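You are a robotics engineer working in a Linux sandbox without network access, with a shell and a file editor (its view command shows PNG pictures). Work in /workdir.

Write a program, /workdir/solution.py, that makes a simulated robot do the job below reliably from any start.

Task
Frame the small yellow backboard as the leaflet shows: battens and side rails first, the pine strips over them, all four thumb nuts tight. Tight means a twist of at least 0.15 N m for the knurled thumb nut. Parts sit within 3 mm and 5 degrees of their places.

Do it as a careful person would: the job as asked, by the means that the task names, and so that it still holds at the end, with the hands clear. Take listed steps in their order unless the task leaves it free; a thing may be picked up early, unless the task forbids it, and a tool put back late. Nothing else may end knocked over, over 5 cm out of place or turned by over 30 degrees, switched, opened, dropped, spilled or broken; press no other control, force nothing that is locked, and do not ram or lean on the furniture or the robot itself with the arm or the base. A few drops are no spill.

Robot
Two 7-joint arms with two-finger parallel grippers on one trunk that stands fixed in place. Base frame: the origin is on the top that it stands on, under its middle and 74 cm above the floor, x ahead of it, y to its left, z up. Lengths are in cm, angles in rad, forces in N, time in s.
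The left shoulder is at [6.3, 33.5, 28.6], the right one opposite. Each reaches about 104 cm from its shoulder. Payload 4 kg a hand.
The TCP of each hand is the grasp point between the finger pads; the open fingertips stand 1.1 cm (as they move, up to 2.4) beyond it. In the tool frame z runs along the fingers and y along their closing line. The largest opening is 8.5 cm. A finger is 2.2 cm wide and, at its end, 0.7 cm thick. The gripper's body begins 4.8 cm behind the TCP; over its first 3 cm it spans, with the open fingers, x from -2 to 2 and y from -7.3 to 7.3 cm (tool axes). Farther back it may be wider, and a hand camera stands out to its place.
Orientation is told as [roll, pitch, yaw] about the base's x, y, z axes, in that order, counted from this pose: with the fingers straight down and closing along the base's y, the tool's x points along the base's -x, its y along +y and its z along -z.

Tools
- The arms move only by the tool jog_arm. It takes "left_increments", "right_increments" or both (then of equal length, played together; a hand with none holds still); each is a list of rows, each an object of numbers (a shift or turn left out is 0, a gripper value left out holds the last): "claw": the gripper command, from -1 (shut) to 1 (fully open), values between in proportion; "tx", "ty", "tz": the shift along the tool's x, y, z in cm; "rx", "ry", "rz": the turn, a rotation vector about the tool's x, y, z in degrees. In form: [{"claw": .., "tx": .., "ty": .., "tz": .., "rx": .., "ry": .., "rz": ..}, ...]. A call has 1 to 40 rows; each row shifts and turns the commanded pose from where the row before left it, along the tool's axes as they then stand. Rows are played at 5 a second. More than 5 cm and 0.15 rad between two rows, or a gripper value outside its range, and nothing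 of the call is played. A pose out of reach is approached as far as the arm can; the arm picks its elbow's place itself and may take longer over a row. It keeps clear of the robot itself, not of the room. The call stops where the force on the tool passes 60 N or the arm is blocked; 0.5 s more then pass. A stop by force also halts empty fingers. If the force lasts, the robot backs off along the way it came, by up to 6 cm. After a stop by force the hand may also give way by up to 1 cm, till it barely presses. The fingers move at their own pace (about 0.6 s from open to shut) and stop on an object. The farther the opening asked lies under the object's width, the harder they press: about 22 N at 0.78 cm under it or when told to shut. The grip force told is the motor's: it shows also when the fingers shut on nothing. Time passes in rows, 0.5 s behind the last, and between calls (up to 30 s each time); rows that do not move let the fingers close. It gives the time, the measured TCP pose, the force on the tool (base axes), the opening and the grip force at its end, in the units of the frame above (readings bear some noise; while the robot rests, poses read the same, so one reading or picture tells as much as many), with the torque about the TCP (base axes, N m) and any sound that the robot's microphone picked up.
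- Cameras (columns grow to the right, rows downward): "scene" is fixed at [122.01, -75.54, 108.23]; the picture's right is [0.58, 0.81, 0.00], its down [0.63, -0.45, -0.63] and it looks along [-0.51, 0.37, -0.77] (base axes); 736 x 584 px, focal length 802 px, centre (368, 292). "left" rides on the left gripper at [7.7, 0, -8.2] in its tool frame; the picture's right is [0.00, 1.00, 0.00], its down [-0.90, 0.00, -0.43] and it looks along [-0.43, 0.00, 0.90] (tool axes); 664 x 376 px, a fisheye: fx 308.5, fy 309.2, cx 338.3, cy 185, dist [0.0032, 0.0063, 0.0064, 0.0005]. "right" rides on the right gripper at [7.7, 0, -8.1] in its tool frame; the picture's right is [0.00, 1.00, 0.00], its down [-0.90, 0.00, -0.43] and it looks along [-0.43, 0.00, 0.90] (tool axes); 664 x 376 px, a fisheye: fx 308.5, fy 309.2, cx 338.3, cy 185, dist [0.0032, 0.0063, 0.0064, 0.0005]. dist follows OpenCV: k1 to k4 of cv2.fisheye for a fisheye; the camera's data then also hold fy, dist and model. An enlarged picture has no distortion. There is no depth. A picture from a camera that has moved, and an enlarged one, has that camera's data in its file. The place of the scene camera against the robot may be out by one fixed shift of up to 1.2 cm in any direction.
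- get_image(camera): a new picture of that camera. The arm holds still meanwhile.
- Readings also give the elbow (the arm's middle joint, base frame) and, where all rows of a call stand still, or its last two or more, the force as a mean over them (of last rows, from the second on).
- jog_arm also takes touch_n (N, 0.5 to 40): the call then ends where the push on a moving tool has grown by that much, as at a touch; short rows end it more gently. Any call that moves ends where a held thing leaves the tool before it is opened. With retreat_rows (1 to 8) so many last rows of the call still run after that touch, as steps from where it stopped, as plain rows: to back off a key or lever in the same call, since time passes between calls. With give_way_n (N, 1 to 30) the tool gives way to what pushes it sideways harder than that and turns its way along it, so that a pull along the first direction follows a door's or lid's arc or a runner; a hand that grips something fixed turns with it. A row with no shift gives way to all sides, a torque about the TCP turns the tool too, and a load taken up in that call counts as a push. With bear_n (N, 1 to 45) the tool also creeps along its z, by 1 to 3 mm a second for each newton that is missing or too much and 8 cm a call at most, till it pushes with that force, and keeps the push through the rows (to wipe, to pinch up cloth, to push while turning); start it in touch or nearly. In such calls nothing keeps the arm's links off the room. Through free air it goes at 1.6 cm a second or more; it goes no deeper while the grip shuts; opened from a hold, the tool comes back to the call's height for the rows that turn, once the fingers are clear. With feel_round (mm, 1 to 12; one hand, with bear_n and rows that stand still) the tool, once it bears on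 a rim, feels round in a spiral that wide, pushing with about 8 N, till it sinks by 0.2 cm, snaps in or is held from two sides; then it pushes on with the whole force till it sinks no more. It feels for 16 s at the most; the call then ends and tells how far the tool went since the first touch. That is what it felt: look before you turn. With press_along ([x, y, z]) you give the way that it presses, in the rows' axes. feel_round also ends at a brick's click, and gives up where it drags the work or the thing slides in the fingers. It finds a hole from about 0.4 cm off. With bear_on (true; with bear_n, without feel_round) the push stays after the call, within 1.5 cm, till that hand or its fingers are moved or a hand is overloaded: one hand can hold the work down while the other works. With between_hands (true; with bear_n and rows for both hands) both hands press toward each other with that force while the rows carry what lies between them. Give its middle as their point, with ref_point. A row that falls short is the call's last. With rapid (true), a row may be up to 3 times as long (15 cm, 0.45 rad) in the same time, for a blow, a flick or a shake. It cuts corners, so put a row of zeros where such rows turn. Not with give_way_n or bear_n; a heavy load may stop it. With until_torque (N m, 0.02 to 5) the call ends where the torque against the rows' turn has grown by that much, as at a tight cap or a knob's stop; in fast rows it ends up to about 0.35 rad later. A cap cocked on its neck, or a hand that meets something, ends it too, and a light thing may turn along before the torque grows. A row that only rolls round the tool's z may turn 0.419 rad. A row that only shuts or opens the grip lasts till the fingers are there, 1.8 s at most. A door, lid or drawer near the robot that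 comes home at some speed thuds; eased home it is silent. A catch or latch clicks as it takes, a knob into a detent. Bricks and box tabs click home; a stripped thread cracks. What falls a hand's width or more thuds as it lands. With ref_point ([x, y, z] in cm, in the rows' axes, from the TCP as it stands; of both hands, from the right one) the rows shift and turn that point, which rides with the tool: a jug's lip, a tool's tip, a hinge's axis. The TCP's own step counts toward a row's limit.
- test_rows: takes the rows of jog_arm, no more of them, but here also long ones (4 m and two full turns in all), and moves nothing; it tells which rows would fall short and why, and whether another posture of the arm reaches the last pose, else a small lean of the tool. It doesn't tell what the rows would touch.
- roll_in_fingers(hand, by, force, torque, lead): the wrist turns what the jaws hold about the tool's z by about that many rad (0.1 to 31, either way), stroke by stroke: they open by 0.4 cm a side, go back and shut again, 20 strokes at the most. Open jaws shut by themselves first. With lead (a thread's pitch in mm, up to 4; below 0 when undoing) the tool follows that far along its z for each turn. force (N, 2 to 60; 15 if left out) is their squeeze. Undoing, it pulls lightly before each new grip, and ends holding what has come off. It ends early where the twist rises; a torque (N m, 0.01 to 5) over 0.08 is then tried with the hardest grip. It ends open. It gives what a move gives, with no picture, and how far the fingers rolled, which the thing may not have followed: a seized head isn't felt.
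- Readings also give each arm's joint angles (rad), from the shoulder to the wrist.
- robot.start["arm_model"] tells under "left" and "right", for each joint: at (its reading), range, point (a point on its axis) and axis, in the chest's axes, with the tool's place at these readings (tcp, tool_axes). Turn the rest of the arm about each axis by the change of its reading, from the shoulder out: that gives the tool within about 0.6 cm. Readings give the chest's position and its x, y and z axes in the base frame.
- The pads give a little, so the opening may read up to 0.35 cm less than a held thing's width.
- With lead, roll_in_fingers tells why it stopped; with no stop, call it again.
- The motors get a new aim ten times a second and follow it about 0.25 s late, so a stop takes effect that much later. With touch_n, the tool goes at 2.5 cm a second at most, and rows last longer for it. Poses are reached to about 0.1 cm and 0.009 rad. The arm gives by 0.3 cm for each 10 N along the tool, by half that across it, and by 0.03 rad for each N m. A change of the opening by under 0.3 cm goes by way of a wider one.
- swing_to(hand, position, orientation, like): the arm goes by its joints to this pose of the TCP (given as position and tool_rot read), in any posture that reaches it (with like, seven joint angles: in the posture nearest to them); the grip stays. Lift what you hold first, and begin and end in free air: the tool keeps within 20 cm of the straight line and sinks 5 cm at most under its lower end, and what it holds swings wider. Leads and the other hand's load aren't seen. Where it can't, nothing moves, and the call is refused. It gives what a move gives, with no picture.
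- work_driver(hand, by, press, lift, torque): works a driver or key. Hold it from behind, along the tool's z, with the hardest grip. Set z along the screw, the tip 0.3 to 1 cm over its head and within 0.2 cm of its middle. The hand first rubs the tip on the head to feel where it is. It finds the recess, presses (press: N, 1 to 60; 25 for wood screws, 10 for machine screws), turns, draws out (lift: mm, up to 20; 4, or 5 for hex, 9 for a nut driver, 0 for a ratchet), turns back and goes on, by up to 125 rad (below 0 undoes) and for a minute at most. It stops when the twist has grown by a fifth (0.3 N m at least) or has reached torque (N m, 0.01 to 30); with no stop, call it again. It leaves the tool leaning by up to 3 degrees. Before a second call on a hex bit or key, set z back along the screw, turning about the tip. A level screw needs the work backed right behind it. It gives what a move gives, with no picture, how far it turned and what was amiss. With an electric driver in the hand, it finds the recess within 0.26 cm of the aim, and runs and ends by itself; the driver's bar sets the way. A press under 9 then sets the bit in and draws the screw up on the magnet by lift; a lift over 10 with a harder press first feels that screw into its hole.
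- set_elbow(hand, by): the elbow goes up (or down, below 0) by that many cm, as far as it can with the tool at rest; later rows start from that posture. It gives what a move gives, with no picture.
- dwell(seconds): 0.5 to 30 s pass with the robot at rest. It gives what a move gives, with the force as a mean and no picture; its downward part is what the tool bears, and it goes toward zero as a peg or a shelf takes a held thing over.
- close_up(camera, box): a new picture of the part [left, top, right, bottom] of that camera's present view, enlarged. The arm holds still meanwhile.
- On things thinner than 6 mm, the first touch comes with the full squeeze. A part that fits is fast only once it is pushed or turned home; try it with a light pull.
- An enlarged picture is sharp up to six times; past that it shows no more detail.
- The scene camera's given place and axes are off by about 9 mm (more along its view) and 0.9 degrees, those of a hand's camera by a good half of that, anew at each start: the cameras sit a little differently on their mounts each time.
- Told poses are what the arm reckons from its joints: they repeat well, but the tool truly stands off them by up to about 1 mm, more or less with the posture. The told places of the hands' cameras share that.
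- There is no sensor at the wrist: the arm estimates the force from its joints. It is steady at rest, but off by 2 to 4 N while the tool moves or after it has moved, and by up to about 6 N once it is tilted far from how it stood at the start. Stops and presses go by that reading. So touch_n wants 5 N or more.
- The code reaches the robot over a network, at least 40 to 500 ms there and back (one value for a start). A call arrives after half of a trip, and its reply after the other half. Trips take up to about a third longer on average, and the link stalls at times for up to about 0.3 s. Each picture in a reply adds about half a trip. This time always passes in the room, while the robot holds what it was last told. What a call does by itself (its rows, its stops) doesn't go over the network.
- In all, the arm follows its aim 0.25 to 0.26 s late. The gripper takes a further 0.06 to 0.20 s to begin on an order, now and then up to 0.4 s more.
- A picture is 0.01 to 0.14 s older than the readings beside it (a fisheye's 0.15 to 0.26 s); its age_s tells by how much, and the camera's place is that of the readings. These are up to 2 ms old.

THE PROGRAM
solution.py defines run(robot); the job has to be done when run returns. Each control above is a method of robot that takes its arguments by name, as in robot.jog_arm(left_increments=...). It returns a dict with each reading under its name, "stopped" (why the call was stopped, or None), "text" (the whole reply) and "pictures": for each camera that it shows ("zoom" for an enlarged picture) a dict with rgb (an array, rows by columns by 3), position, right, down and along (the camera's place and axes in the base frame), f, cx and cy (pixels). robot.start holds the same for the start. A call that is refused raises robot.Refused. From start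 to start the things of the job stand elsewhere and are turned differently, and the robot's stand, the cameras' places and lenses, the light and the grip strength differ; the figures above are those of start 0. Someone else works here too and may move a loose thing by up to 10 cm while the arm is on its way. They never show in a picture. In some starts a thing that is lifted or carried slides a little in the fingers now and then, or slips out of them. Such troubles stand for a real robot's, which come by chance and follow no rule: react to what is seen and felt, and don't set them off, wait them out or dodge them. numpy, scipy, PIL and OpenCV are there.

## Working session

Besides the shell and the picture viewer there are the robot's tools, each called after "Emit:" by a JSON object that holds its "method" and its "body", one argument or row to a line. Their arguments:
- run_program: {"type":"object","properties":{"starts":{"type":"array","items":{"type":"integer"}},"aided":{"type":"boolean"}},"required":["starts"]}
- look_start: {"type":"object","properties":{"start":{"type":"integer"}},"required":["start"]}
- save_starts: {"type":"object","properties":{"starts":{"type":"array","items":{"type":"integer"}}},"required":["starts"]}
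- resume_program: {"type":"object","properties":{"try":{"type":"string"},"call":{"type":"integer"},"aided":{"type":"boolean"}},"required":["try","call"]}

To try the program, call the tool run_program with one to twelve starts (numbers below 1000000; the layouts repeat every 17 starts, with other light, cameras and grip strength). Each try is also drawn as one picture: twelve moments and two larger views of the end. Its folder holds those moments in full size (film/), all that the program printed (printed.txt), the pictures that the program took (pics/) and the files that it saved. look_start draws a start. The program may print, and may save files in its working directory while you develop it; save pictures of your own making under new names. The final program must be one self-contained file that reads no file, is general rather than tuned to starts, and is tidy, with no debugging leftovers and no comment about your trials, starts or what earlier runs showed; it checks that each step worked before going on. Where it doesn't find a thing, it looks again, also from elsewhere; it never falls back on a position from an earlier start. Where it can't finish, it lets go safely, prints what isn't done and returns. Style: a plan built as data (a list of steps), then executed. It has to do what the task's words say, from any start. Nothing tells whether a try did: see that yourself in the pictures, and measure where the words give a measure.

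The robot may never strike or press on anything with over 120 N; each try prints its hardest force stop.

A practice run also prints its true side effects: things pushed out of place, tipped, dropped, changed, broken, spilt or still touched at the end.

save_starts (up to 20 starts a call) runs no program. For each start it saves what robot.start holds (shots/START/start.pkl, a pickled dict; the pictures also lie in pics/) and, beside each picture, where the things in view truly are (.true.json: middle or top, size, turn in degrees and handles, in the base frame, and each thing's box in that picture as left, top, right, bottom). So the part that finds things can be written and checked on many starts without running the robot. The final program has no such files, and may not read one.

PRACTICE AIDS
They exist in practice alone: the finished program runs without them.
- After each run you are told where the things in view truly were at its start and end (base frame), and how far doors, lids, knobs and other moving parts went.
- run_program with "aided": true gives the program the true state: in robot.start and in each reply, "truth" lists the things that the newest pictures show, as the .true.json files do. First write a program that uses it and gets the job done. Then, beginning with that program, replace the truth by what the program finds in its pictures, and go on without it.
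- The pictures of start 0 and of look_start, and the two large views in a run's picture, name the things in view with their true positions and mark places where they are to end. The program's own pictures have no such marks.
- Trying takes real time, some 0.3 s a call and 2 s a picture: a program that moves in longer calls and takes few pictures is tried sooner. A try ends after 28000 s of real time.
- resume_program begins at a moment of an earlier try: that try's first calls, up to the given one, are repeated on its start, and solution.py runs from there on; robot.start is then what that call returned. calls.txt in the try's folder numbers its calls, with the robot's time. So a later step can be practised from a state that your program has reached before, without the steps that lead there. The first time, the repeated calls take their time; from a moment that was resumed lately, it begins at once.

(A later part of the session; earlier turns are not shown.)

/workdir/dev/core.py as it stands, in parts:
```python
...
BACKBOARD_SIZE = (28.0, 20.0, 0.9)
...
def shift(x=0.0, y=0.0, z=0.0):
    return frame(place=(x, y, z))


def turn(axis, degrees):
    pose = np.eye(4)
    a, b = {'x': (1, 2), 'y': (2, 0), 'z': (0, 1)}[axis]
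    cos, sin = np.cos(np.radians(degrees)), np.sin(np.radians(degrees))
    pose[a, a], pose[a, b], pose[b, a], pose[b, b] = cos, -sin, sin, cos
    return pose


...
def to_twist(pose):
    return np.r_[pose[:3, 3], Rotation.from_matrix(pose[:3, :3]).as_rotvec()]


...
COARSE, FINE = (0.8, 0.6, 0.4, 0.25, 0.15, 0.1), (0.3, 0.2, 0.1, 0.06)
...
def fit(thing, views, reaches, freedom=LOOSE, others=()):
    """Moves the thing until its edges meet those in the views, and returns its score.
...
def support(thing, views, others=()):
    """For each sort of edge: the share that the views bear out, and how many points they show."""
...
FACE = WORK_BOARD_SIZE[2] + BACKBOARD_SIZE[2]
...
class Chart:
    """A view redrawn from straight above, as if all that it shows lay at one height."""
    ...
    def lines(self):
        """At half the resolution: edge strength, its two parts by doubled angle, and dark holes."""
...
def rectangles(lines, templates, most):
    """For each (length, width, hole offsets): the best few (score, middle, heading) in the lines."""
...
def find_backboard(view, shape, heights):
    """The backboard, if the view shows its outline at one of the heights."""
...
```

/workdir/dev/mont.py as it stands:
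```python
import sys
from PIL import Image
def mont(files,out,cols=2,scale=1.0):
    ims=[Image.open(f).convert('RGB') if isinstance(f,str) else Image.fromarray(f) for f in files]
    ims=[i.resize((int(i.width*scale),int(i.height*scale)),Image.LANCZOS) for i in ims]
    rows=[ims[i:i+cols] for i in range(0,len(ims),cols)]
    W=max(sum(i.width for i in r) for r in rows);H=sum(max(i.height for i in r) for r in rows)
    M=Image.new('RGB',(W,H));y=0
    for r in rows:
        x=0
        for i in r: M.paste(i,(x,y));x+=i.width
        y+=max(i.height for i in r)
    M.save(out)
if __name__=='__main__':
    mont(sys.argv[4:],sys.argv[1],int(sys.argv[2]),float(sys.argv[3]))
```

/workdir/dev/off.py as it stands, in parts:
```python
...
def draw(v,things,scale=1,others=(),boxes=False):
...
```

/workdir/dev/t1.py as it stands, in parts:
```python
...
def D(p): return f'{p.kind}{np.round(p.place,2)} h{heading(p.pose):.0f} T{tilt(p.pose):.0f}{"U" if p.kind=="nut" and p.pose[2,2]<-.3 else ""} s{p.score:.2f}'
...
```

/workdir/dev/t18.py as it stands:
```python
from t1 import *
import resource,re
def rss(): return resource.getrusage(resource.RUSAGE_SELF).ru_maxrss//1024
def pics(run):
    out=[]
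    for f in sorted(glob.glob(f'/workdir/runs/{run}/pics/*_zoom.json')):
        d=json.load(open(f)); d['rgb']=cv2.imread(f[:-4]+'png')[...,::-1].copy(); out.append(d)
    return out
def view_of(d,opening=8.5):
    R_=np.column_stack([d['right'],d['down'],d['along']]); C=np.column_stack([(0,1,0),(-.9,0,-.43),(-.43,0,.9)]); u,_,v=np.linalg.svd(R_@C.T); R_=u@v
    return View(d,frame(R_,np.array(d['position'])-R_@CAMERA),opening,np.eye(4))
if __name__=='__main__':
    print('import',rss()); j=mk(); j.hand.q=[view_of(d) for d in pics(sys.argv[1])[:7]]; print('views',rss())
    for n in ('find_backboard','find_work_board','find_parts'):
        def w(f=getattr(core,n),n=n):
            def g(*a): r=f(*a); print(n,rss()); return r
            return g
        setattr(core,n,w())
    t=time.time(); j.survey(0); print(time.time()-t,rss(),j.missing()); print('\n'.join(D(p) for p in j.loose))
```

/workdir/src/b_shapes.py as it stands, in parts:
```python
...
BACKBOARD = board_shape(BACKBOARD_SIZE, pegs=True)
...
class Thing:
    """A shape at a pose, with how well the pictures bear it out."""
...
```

```bash
cd /workdir; cat src/f_plan.py; P=runs/023_start1014/pics; python3 dev/mont.py dev/m0.png 4 0.55 $(ls $P/*_zoom.png | head -8)
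```

```text
# ---------------------------------------------------------------- planning grasps and landings

Style = namedtuple('Style', 'offset spin skew lean roll')
Grasp = namedtuple('Grasp', 'cost pose opening width held')
Shove = namedtuple('Shove', 'pose way on_top result')
AWKWARD, HOPELESS = 7.8, 14.0       # the costs from which a grasp is risky, and likely to fail

TABLE = (shift(50, 0, -5), np.array([200.0, 200.0, 5.0]))
ROBOT = [(shift(*SHOULDER[:2], 16) @ turn('z', angle), np.array([4.8, 3.0, 16.0])) for angle in (0, 60, 120)] \
    + [(shift(z=20) @ turn('z', angle), np.array([5.5, 3.4, 20.0])) for angle in (0, 60, 120)]
LEFT_PARK = (36, 14, 50)
LEFT_HAND = (shift(*LEFT_PARK) @ shift(z=20), np.array([13.0, 11.0, 24.0]))


def surface(boxes, spacings):
    """Points spread over the faces of the boxes."""
    points = []
    for (pose, half), spacing in zip(boxes, spacings):
        axes = [np.linspace(-1, 1, int(np.ceil(2 * h / spacing)) + 1) for h in half]
        grid = np.stack(np.meshgrid(*axes), -1).reshape(-1, 3)
        points.append(apply(pose, grid[np.abs(grid).max(axis=1) == 1] * half))
    return np.vstack(points)


@functools.lru_cache(None)
def gripper_points(opening):
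    return surface(gripper_boxes(opening), [0.75, 0.8, 1.1, 1.3] * 2 + [1.4, 3.1, 1.8])


def part_points(part):
    """Points on the part's edges, in its own frame."""
    return part.shape.edges[::2, :3]


def levelled(part, held):
    """The tool's lean and roll that bring a held part nearest to lying flat, and what is left."""
    along, _, up = (DOWN @ held)[:3, :3].T
    if part.kind == 'nut':
        lean = (np.degrees(np.arctan2(-up[0], up[2])) + 165) % 360 - 165
        roll = np.degrees(np.arcsin(up[1]))
    else:
        roll = np.degrees(np.arctan(up[1] / (up[2] + 1e-9)))
        along = turn('x', np.clip(roll, -45, 45))[:3, :3] @ along
        lean = np.degrees(np.arctan(along[2] / along[0]))
    possible = np.clip((lean, roll), (-30, -45), (60, 45))
    return *possible, norm(possible - (lean, roll))


def grip_frame(part):
    """A frame in the part with z upward and y the way to close on it; its width and its height."""
    if part.kind == 'nut':
        up = part.pose[:3, 2] * np.sign(part.pose[2, 2] + 1e-9)
        level = np.cross((0, 0, 1), up) if tilt(part.pose) > 1 else np.cross(up, (1, 0, 0))
        level = level / norm(level)
        return frame(np.column_stack([np.cross(level, up), level, up]), apply(part.pose, (0, 0, 0.175))), 2.5, 0.85
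    quarter = max(range(4), key=lambda k: (part.pose @ turn('x', 90 * k))[2, 2])
    _, width, height = KINDS[part.kind].size
    return (part.pose @ turn('x', 90 * quarter), *((height, width) if quarter % 2 else (width, height)))


@functools.lru_cache(None)
def grip_styles(kind, flat, height):
    """Ways to meet a part: their costs, and the tool's poses in the part's grip frame.

    The second pose is the one that the fingers square the part up to as they close.
    """
    if kind == 'nut':
        styles = [Style(offset, spin, 0, lean, 0) for spin in range(0, 360, 15) for lean in range(-90, 91, 10)
                  for offset in ([np.clip(lean / 40, -0.75, 0.75)] if flat else (-0.6, 0, 0.6))]
    else:
        styles = [Style(*style) for style in itertools.product(
            range(-8, 9, 2), (0, 180), range(-65, 66, 5), range(-20, 61, 10), range(-20, 21, 5))]
        styles = [style for style in styles if (style.roll == 0 or abs(style.skew) <= 5)
                  and abs(style.offset) + 2 / np.cos(np.radians(style.skew)) < KINDS[kind].size[0] / 2 - 1.1]

    def pose(x, spin, skew, lean, roll):
        if kind == 'nut':
            return tool_pose((0, 0, 0), spin, lean) @ shift(x, 0, 0.525 - TIP)
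        sine = np.sin(np.radians(lean))
        rise = 1.1 * abs(sine) + (0.2 if roll else 0) + (0.15 if skew else 0.25)
        ahead = turn('z', spin + skew)[:3, 0] * -1.4 * sine * abs(sine)
        return tool_pose(ahead + (x, 0, rise - height / 2), spin + skew, lean, roll) @ shift(z=-TIP)

    costs = np.abs(styles) @ (1 / 4, 0, 1 / 10, 1 / 25, 1 / 8)
    if kind == 'nut' and not flat:
        costs += [4 * abs(np.sin(np.radians(style.spin))) + abs(style.offset) for style in styles]
    poses = np.array([pose(*style) for style in styles])
    return styles, costs, poses, np.array([pose(*style._replace(skew=0, roll=0)) for style in styles])


def approach(pose, distance):
    """The pose, raised in the plane of the fingers."""
    up = np.array([0, 0, 1]) - pose[2, 1] * pose[:3, 1]
    return frame(place=distance * up / norm(up)) @ pose


def lookout(pose):
    """Where the hand stands to look at a part that it is about to take."""
    return drawn_in(shift(z=2.0) @ pose @ shift(z=-11.0))


def retreat(opening):
    """How far the hand draws back as the fingers shut from a wide opening and grow longer."""
    return TIP - finger_reach(opening) if opening > 4.5 else 0.0


def roomiest(pose, up, across, width, lifts, supports, obstacles):
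    """The best (ease, opening, shift upward) for a grasp, or None if the fingers have no room."""
    options = []
    for margin in (0.9, 0.6, 0.35):
        opening = round(min(WIDE_OPEN, across + 2 * margin), 1)
        points = apply(pose, np.vstack([gripper_points(opening) + (0, 0, retreat(opening)),
                                        gripper_points(round(width, 1))]))
        lift = next((lift for lift in lifts if supports.clearance(points + lift * up) > 0.13), None)
        if lift is not None:
            room = min(obstacles.clearance(points + height * up) for height in (lift, lift + 1.5))
            if room > 0.05:
                options.append((min(room, margin, 0.6) - lift, opening, lift * up))
                if options[-1][0] >= 0.6:
                    break
    return max(options, key=lambda option: option[0], default=None)


def swing(pivot, degrees):
    """A turn about the vertical through a point."""
    return frame(place=pivot) @ turn('z', degrees) @ frame(place=-pivot)


def swing_cost(part, pivot, degrees, supports, obstacles):
    """What it costs if the part meets something as it is turned about a point where it lies."""
    swung = np.vstack([apply(swing(pivot, share * degrees) @ part.pose, part_points(part)) for share in (0.3, 0.6, 1)])
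    return 1.5 * (obstacles.clearance(swung) < 0) + 6 * (supports.clearance(swung + (0, 0, 0.5)) < -0.02)


def plan_grasps(part, supports, obstacles, present):
    """Yields grasps that are in reach and clear of everything else, the cheapest first.

    A direct grasp, which holds the part fit to be put in its place, costs less than one that only
    fetches it.  A grasp's pose is the tool's before the fingers shut.
    """
    base, width, height = grip_frame(part)
    styles, costs, poses, squared = grip_styles(part.kind, tilt(part.pose) < 15, height)
    if height > width:
        base = base @ shift(z=0.9)
    poses, helds = base @ poses, invert(base @ squared) @ part.pose
    if part.kind == 'nut':
        direct = [part.pose[2, 2] > 0.99 and style.lean == 0 for style in styles]
    else:
        direct = [height < width and abs(x) <= 2 and abs(lean) <= 10 and skew == roll == 0
                  for x, _, skew, lean, roll in styles]
    costs = costs + 2 * np.logical_not(direct) + abs(posture(poses)[:, 3] - posture(present)[0, 3]) / 500
    waiting = []
    for index in sorted(np.nonzero(in_reach(poses))[0], key=lambda i: costs[i])[:600]:
        while waiting and waiting[0].cost <= costs[index]:
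            yield waiting.pop(0)
        pose, held, style = poses[index], helds[index], styles[index]
        up, skew = -pose[:3, 2] if part.kind == 'nut' else base[:3, 2], np.radians(style.skew)
        across = (width + 2.2 * abs(np.sin(skew))) / np.cos(skew)
        best = roomiest(pose, up, across, width, np.arange(0, 0.55 - abs(style.roll) / 45, 0.15), supports, obstacles)
        if best:
            ease, opening, lift = best
            pose, held = frame(place=lift) @ pose, frame(place=-lift @ pose[:3, :3]) @ held
            cost = costs[index] + 5 * (0.6 - ease) + levelled(part, held)[2] / 8
            if skew:
                cost += swing_cost(part, apply(base, (style.offset, 0, 0)), style.skew, supports, obstacles)
            grasp = Grasp(cost, pose @ shift(z=retreat(opening)), opening, width, held)
            if in_reach(grasp.pose)[0]:
                waiting = sorted(waiting + [grasp], key=lambda grasp: grasp.cost)
    yield from waiting


def is_handy(part, held):
    """Whether a part that is held like this can be put in its place."""
    if part.kind == 'nut':
        level = held[2, 2] < -0.99 and abs(held[0, 3]) < 0.5
    else:
        level = tilt(held) < 14 and abs(held[1, 2]) < 0.07 and abs(held[0, 3]) < 3.2
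    tips = (apply(invert(held), gripper_points(2.4))[:, 2] * -np.sign(held[2, 2])).min()
    half = KINDS[part.kind].size[2] / 2
    return level and -half < tips < half - 0.35


def plan_landings(part, held, width, work_board, obstacles, present):
    """Yields tool poses that lay a held part on a free spot of the work board, handy to take it from."""
    lean, roll, _ = levelled(part, held)
    own = apply(held, part_points(part))
    points = np.vstack([own, gripper_points(round(width + 1.6, 1))])
    half = np.array(WORK_BOARD_SIZE[:2]) / 2
    spots = apply(work_board.pose, [(x, y, 0) for x in np.arange(-half[0], half[0], 1.5)
                                    for y in np.arange(-half[1] + 2.5, half[1] - 2, 1.5)])
    spots = np.array([frame(place=spot) for spot in spots])
    spots = spots[in_reach(spots @ tool_pose((0, 0, 2.6), 200), 3.5)]
    poses = []
    for yaw in range(0, 360, 15):
        pose = tool_pose((0, 0, 0), yaw, lean, roll)
        poses.append(spots @ shift(*-(pose @ held)[:2, 3], 0.12 - apply(pose, points)[:, 2].min()) @ pose)
    poses = np.concatenate(poses)
    poses = poses[in_reach(poses, 1.0)]
    costs = (np.linalg.norm((poses @ held - present @ held)[:, :2, 3], axis=1) / 12
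             + abs(posture(poses)[:, 3] - posture(present)[0, 3]) / 60)
    poses, onto_board = poses[np.argsort(costs)], invert(work_board.pose)
    for room in (2.8, 2.0, 1.2):
        for pose in poses:
            lying = apply(pose, own[::3])
            if ((abs(apply(onto_board, lying)[:, :2]) < half - 0.4 * room).all()
                    and obstacles.clearance(lying) > room and obstacles.clearance(apply(pose, points)) > 0.6):
                yield pose


def plan_low_way(start, goal, room):
    """A way that climbs only as things get in the way, so that a nut which falls does not bounce and roll."""
    poses, lifts, lift = [shift(z=start[2, 3] - pose[2, 3]) @ pose for pose in stages(start, goal)], [], 0.0
    for pose in poses[1:]:
        while room(shift(z=lift) @ pose) < 0.5:
            lift += 0.25
            if lift > 8:
                return None
        lifts.append(lift)
    for i in reversed(range(len(lifts) - 1)):
        lifts[i] = max(lifts[i], lifts[i + 1] - 1.5)
    poses = [shift(z=height) @ pose for height, pose in zip(lifts + [lift], poses)]
    return poses + [goal] if in_reach(poses).all() else None


def shut_fingers(place, yaw, lean):
    """The tool's pose with the shut fingers' tips over a place, and their lowest edge at its height."""
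    return tool_pose(np.add(place, (0, 0, 1.1 * abs(np.sin(np.radians(lean))))), yaw, lean) @ shift(z=-TIP)


def hook_pose(part, contact, way, supports, obstacles):
    """Where the shut fingers reach down behind a point of a far bar to move it a way."""
    yaw = np.degrees(np.arctan2(*(SHOULDER - contact)[1::-1]))
    for lean, floor, gap in itertools.product((40, 50, 60), (0, WORK_BOARD_SIZE[2]), np.arange(1.8, 4.5, 0.3)):
        pose = shut_fingers((*(contact - gap * way / norm(way))[:2], floor + 0.25), yaw, lean)
        points = apply(pose, gripper_points(0.0))
        if (floor < contact[2] - 0.2 and in_reach([pose, frame(place=1.1 * way) @ pose]).all()
                and Boxes(part.boxes()).clearance(points) > 0.3):
            swept = np.vstack([points + share * way for share in (0, 0.5, 1.1)])
            if min(supports.clearance(swept), obstacles.clearance(swept)) > 0.13:
                return pose
    return None


def plan_hook(part, cost, supports, obstacles, present):
    """For a far bar whose grasp has this cost: a shove at one of its ends that makes it easier to take."""
    half, options = KINDS[part.kind].size[0] / 2, []
    for end, degrees in itertools.product((-1, 1), range(-30, 31, 5)):
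        contact, pivot = apply(part.pose, [(end * (half - 3), 0, 0), (-end * 0.7 * half, 0, 0)])
        way = apply(swing(pivot, degrees), contact) - contact
        if degrees and swing_cost(part, pivot, 1.1 * degrees, supports, obstacles) < 2:
            pose = hook_pose(part, contact, way, supports, obstacles)
            moved = Thing(part.kind, part.shape, swing(pivot, degrees) @ part.pose)
            grasp = pose is not None and next(plan_grasps(moved, supports, obstacles, present), None)
            if grasp and grasp.cost < cost - 1.2:
                options.append((grasp.cost + norm(moved.place - SHOULDER) / 5,
                                Shove(pose, way * (1 + 0.6 / norm(way)), False, moved.pose)))
    return min(options, key=lambda option: option[0])[1] if options else None


def plan_drag(part, work_board, supports, obstacles):
    """For a part that the fingers cannot get round: a drag from on top, to where there is more room."""
    points = apply(part.pose, part_points(part))
    on_table = part.place[2] < work_board.place[2] + 0.15
    onto_board, half = invert(work_board.pose), np.array(WORK_BOARD_SIZE[:2]) / 2 + np.multiply(on_table, (20, 5))

    def state(way):
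        moved = points + way
        overhang = (abs(apply(onto_board, moved)[:, :2]) - half).max()
        return np.array([obstacles.clearance(moved), supports.clearance(moved + (0, 0, 0.3)), -overhang])

    limits, options = np.minimum(state(np.zeros(3)), (0.2, 0.1, 1.0)) - 0.12, []
    for angle in range(0, 360, 15):
        for length in np.arange(0.5, 5.1, 0.5):
            way = length * turn('z', angle)[:3, 0]
            if (state(way) < limits).any():
                break
            remoteness = max(0.0, abs(norm((part.place + way - SHOULDER)[:2]) - 48) - 22)
            options.append((min(state(way)[0], 3.5) - 0.1 * abs(length - 2) - 0.5 * remoteness, way))
    if not options:
        return None
    way = max(options, key=lambda option: option[0])[1]
    top = points[np.linalg.norm((points - part.place)[:, :2], axis=1) < 1.8, 2].max()
    poses = [shut_fingers((*(part.place + ahead * way / norm(way))[:2], top - 0.5), yaw, lean)
             for lean in (0, 20, -20, 40, 60, 72) for ahead in (0, 0.6) for yaw in range(0, 360, 15)]
    options = [(min(0.4, obstacles.clearance(apply(pose, gripper_points(0.0)) + (0, 0, 0.5))), pose)
               for pose in poses if in_reach([pose, frame(place=way) @ pose]).all()]
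    room, pose = max(options, default=(-1, None), key=lambda option: option[0] - tilt(option[1]) / 200
                     - abs(posture(option[1])[0, 3] - 150) / 2000)
    return Shove(pose, way * (1 + 0.8 / norm(way)), True, frame(place=way) @ part.pose) if room > -0.1 else None
```

View /workdir/dev/m0.png

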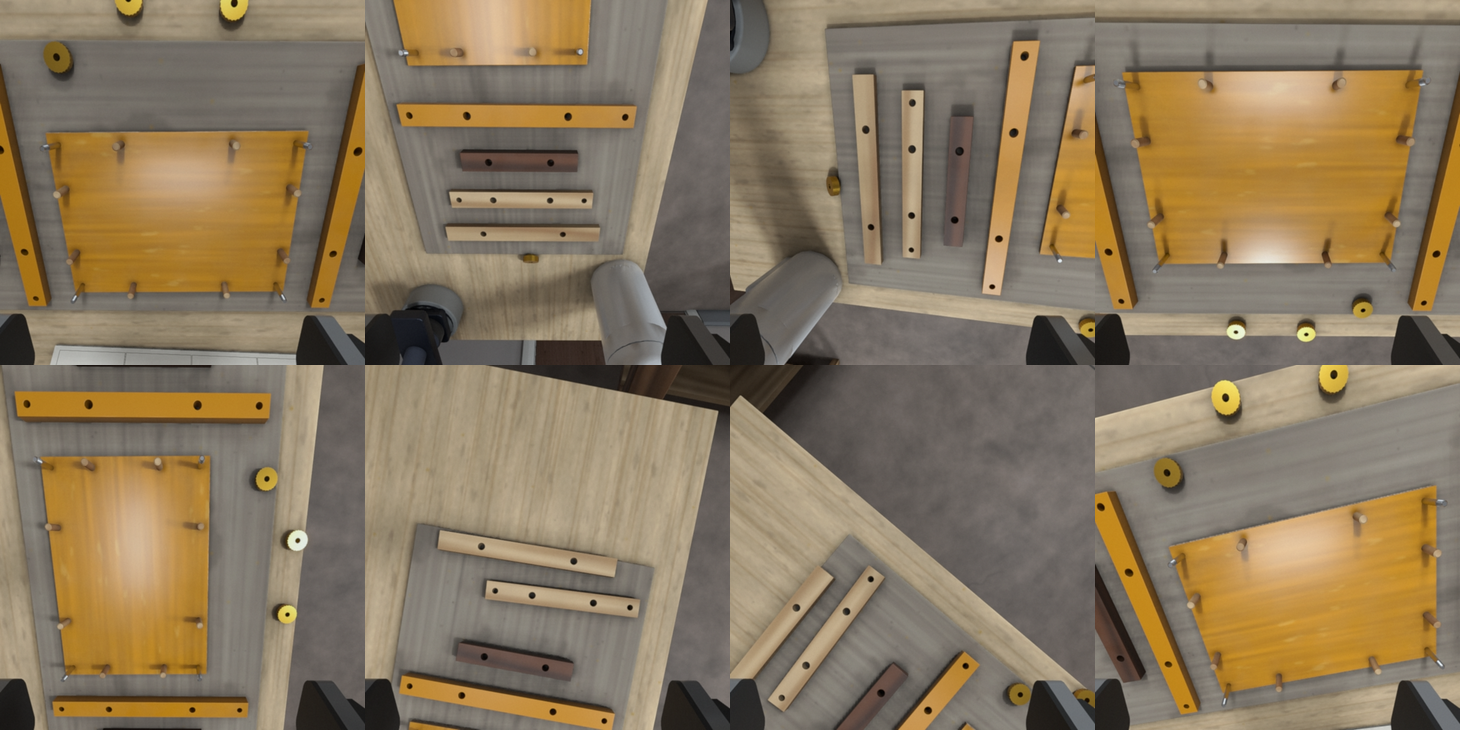

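```bash
cd /workdir/dev; cat > t22.py <<'EOF'
from t18 import *
A=pics(sys.argv[1]); ims=[]
for k in (0,3,4,7,10,11):
    v=view_of(A[k]); o=[]
    for e in (0,-1,1):
        b=find_backboard(v,BACKBOARD,[FACE+e])
        o.append(D(b)+str(support(b,[v])[0].round(2)) if b else '-')
        if e==0 and b and len(ims)<2: ims.append(draw(v,[b],1))
    print(k,*o,sep='\n   ')
mont(ims,'m0.png',2,1.0)
EOF
python3 t22.py 023_start1014; python3 t22.py 023_start1015 | head -14;  python3 t22.py 023_start1014 >/dev/null
```

```text
0
   -
   -
   backboard[ 52.88 -15.93   2.78] h0 T2 s0.56[0.61 0.51 0.   0.5 ]
3
   -
   -
   -
4
   -
   -
   backboard[ 53.01 -14.37   3.4 ] h0 T1 s0.58[0.62 0.49 0.   0.56]
7
   -
   -
   -
10
   -
   -
   -
11
   -
   -
   backboard[ 53.12 -14.46   3.25] h0 T1 s0.55[0.56 0.49 0.   0.54]
0
   backboard[ 55.64 -14.18   1.84] h88 T1 s0.87[0.91 0.94 0.   0.72]
   -
   -
3
   backboard[ 55.65 -14.12   1.86] h88 T0 s0.87[0.93 0.89 0.   0.74]
   -
   -
4
   backboard[ 55.72 -14.04   1.96] h88 T1 s0.86[0.92 0.93 0.   0.69]
   -
   backboard[ 55.71 -14.04   1.96] h88 T1 s0.86[0.92 0.93 0.   0.69]
7
   -Traceback (most recent call last):
  File "/workdir/dev/t22.py", line 10, in <module>
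    mont(ims,'m0.png',2,1.0)
    ~~~~^^^^^^^^^^^^^^^^^^^^
  File "/workdir/dev/mont.py", line 7, in mont
    W=max(sum(i.width for i in r) for r in rows);H=sum(max(i.height for i in r) for r in rows)
ValueError: max() iterable argument is empty
Traceback (most recent call last):
  File "/workdir/dev/t22.py", line 10, in <module>
    mont(ims,'m0.png',2,1.0)
    ~~~~^^^^^^^^^^^^^^^^^^^^
  File "/workdir/dev/mont.py", line 7, in mont
    W=max(sum(i.width for i in r) for r in rows);H=sum(max(i.height for i in r) for r in rows)
ValueError: max() iterable argument is empty
```

View /workdir/dev/m0.png

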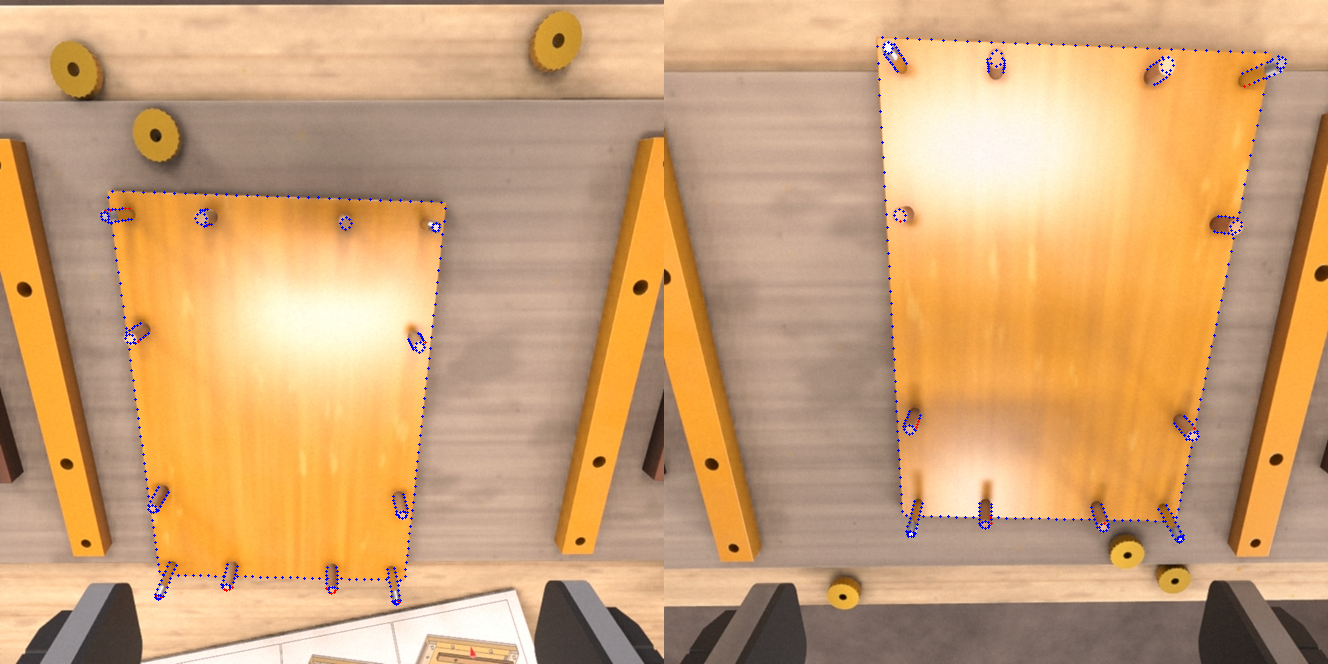

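```bash
cd /workdir/dev; cat > t22.py <<'EOF'
from t18 import *
A=pics(sys.argv[1]); ims=[]
print({k:v for k,v in A[0].items() if k!='rgb'})
for k in (0,3,4,7,10,11):
    v=view_of(A[k]); o=[]
    for e in (0,1,1.5,2,3):
        chart=Chart(v,FACE+e)
        for s,middle,angle in rectangles(chart.lines(), [(*BACKBOARD_SIZE[:2], ())], 1)[0]:
            b=Thing('b',BACKBOARD,shift(*middle,FACE+e)@turn('z',angle)); fit(b,[v],COARSE,np.array([2,2,2,.03,.03,.2])); fit(b,[v],COARSE,np.array([2,2,2,.03,.03,.2]))
            o.append(f'{e} {s:.2f} '+D(b)+str(support(b,[v])[0].round(2))+str(np.degrees(to_twist(b.pose)[3:5]).round(1)))
            if e==1.5 and len(ims)<2: ims.append(draw(v,[b],1))
    print(k,*o,sep='\n   ')
mont(ims,'m0.png',2,1.0)
EOF
python3 t22.py 023_start1014; cat ../runs/023_start1014/pics/000_right.json; echo; cat ../runs/023_start1015/pics/000_right.json; echo; cat ../runs/023_start1015/pics/007_zoom.json
```

```text
{'position': [51.98, -28.05, 37.96], 'right': [-1.0, 0.0028, -0.0054], 'down': [0.0002, 0.9015, 0.4328], 'along': [0.0061, 0.4328, -0.9015], 'f': 546.4, 'cx': 332.6, 'cy': 462.7, 'age_s': 0.234}
0
   1 0.44 b[ 52.78 -15.97   3.57] h0 T0 s0.81[0.89 0.88 0.   0.63][ 0.5 -0.1]
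   1.5 0.67 b[ 52.78 -15.97   3.57] h0 T0 s0.81[0.89 0.89 0.   0.63][ 0.5 -0.1]
   2 0.73 b[ 52.78 -15.97   3.57] h0 T0 s0.81[0.89 0.88 0.   0.63][ 0.5 -0.1]
   3 0.49 b[ 55.8  -15.98   3.68] h0 T2 s0.30[0.7  0.47 0.   0.06][ 1.1 -2. ]
3
   1.5 0.63 b[ 51.64 -13.81   3.58] h0 T1 s0.85[0.94 0.88 0.   0.68][-0.5 -0.2]
   2 0.78 b[ 51.64 -13.81   3.58] h0 T1 s0.85[0.94 0.88 0.   0.68][-0.5 -0.2]
   3 0.50 b[ 54.53 -13.45   4.44] h0 T1 s0.31[0.78 0.48 0.   0.05][0.6 0. ]
4
   1 0.49 b[ 52.98 -14.35   3.71] h0 T0 s0.83[0.94 0.91 0.   0.61][0.1 0. ]
   1.5 0.69 b[ 52.98 -14.35   3.72] h0 T0 s0.83[0.94 0.91 0.   0.61][0.1 0. ]
   2 0.78 b[ 52.98 -14.35   3.71] h0 T0 s0.83[0.94 0.91 0.   0.61][0.1 0. ]
   3 0.44 b[ 52.98 -14.35   3.72] h0 T0 s0.83[0.94 0.91 0.   0.61][0.1 0. ]
7
   1 0.43 b[ 52.54 -16.     3.57] h0 T0 s0.78[0.83 0.83 0.   0.65][ 0.4 -0.2]
   1.5 0.65 b[ 52.54 -16.     3.57] h0 T0 s0.78[0.83 0.82 0.   0.64][ 0.4 -0.2]
   2 0.73 b[ 52.54 -16.     3.57] h0 T0 s0.78[0.82 0.82 0.   0.64][ 0.4 -0.2]
   3 0.48 b[ 55.1  -16.22   5.04] h-0 T1 s0.31[0.54 0.49 0.   0.09][ 0.3 -0.6]
10
   1 0.42 b[ 51.9  -13.69   3.56] h-180 T0 s0.87[0.94 0.89 0.   0.72][ 0.2 -0.8]
   1.5 0.67 b[ 51.9  -13.69   3.56] h0 T0 s0.86[0.94 0.89 0.   0.71][-0.5 -0.1]
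   2 0.77 b[ 51.9  -13.69   3.56] h0 T0 s0.86[0.94 0.89 0.   0.71][-0.5 -0.1]
   3 0.41 b[ 54.82 -13.45   4.29] h0 T1 s0.36[0.81 0.49 0.   0.09][ 1.  -0.2]
11
   1 0.41 b[ 53.07 -14.49   3.73] h0 T0 s0.84[0.94 0.91 0.   0.65][0.  0.1]
   1.5 0.71 b[ 53.07 -14.49   3.73] h0 T0 s0.84[0.95 0.92 0.   0.64][0.1 0.1]
   2 0.69 b[ 53.07 -14.49   3.73] h0 T0 s0.85[0.95 0.92 0.   0.65][0.1 0.1]
{"position": [41.6, -52.32, 36.05], "right": [0.0011, 1.0, -0.0018], "down": [0.9015, -0.0002, 0.4329], "along": [0.4329, -0.0021, -0.9015], "f": 308.5, "cx": 338.3, "cy": 185.0, "fy": 309.2, "dist": [0.0032, 0.0063, 0.0064, 0.0005], "model": "fisheye", "age_s": 0.224}
{"position": [32.95, -36.08, 43.11], "right": [0.0026, 1.0, -0.0002], "down": [0.9022, -0.0023, 0.4312], "along": [0.4312, -0.0013, -0.9023], "f": 308.5, "cx": 338.3, "cy": 185.0, "fy": 309.2, "dist": [0.0032, 0.0063, 0.0064, 0.0005], "model": "fisheye", "age_s": 0.173}
{"position": [51.85, -27.99, 37.86], "right": [-1.0, 0.0035, -0.0024], "down": [0.0022, 0.9011, 0.4337], "along": [0.0037, 0.4337, -0.9011], "f": 546.4, "cx": 332.6, "cy": 462.7, "age_s": 0.193}
```

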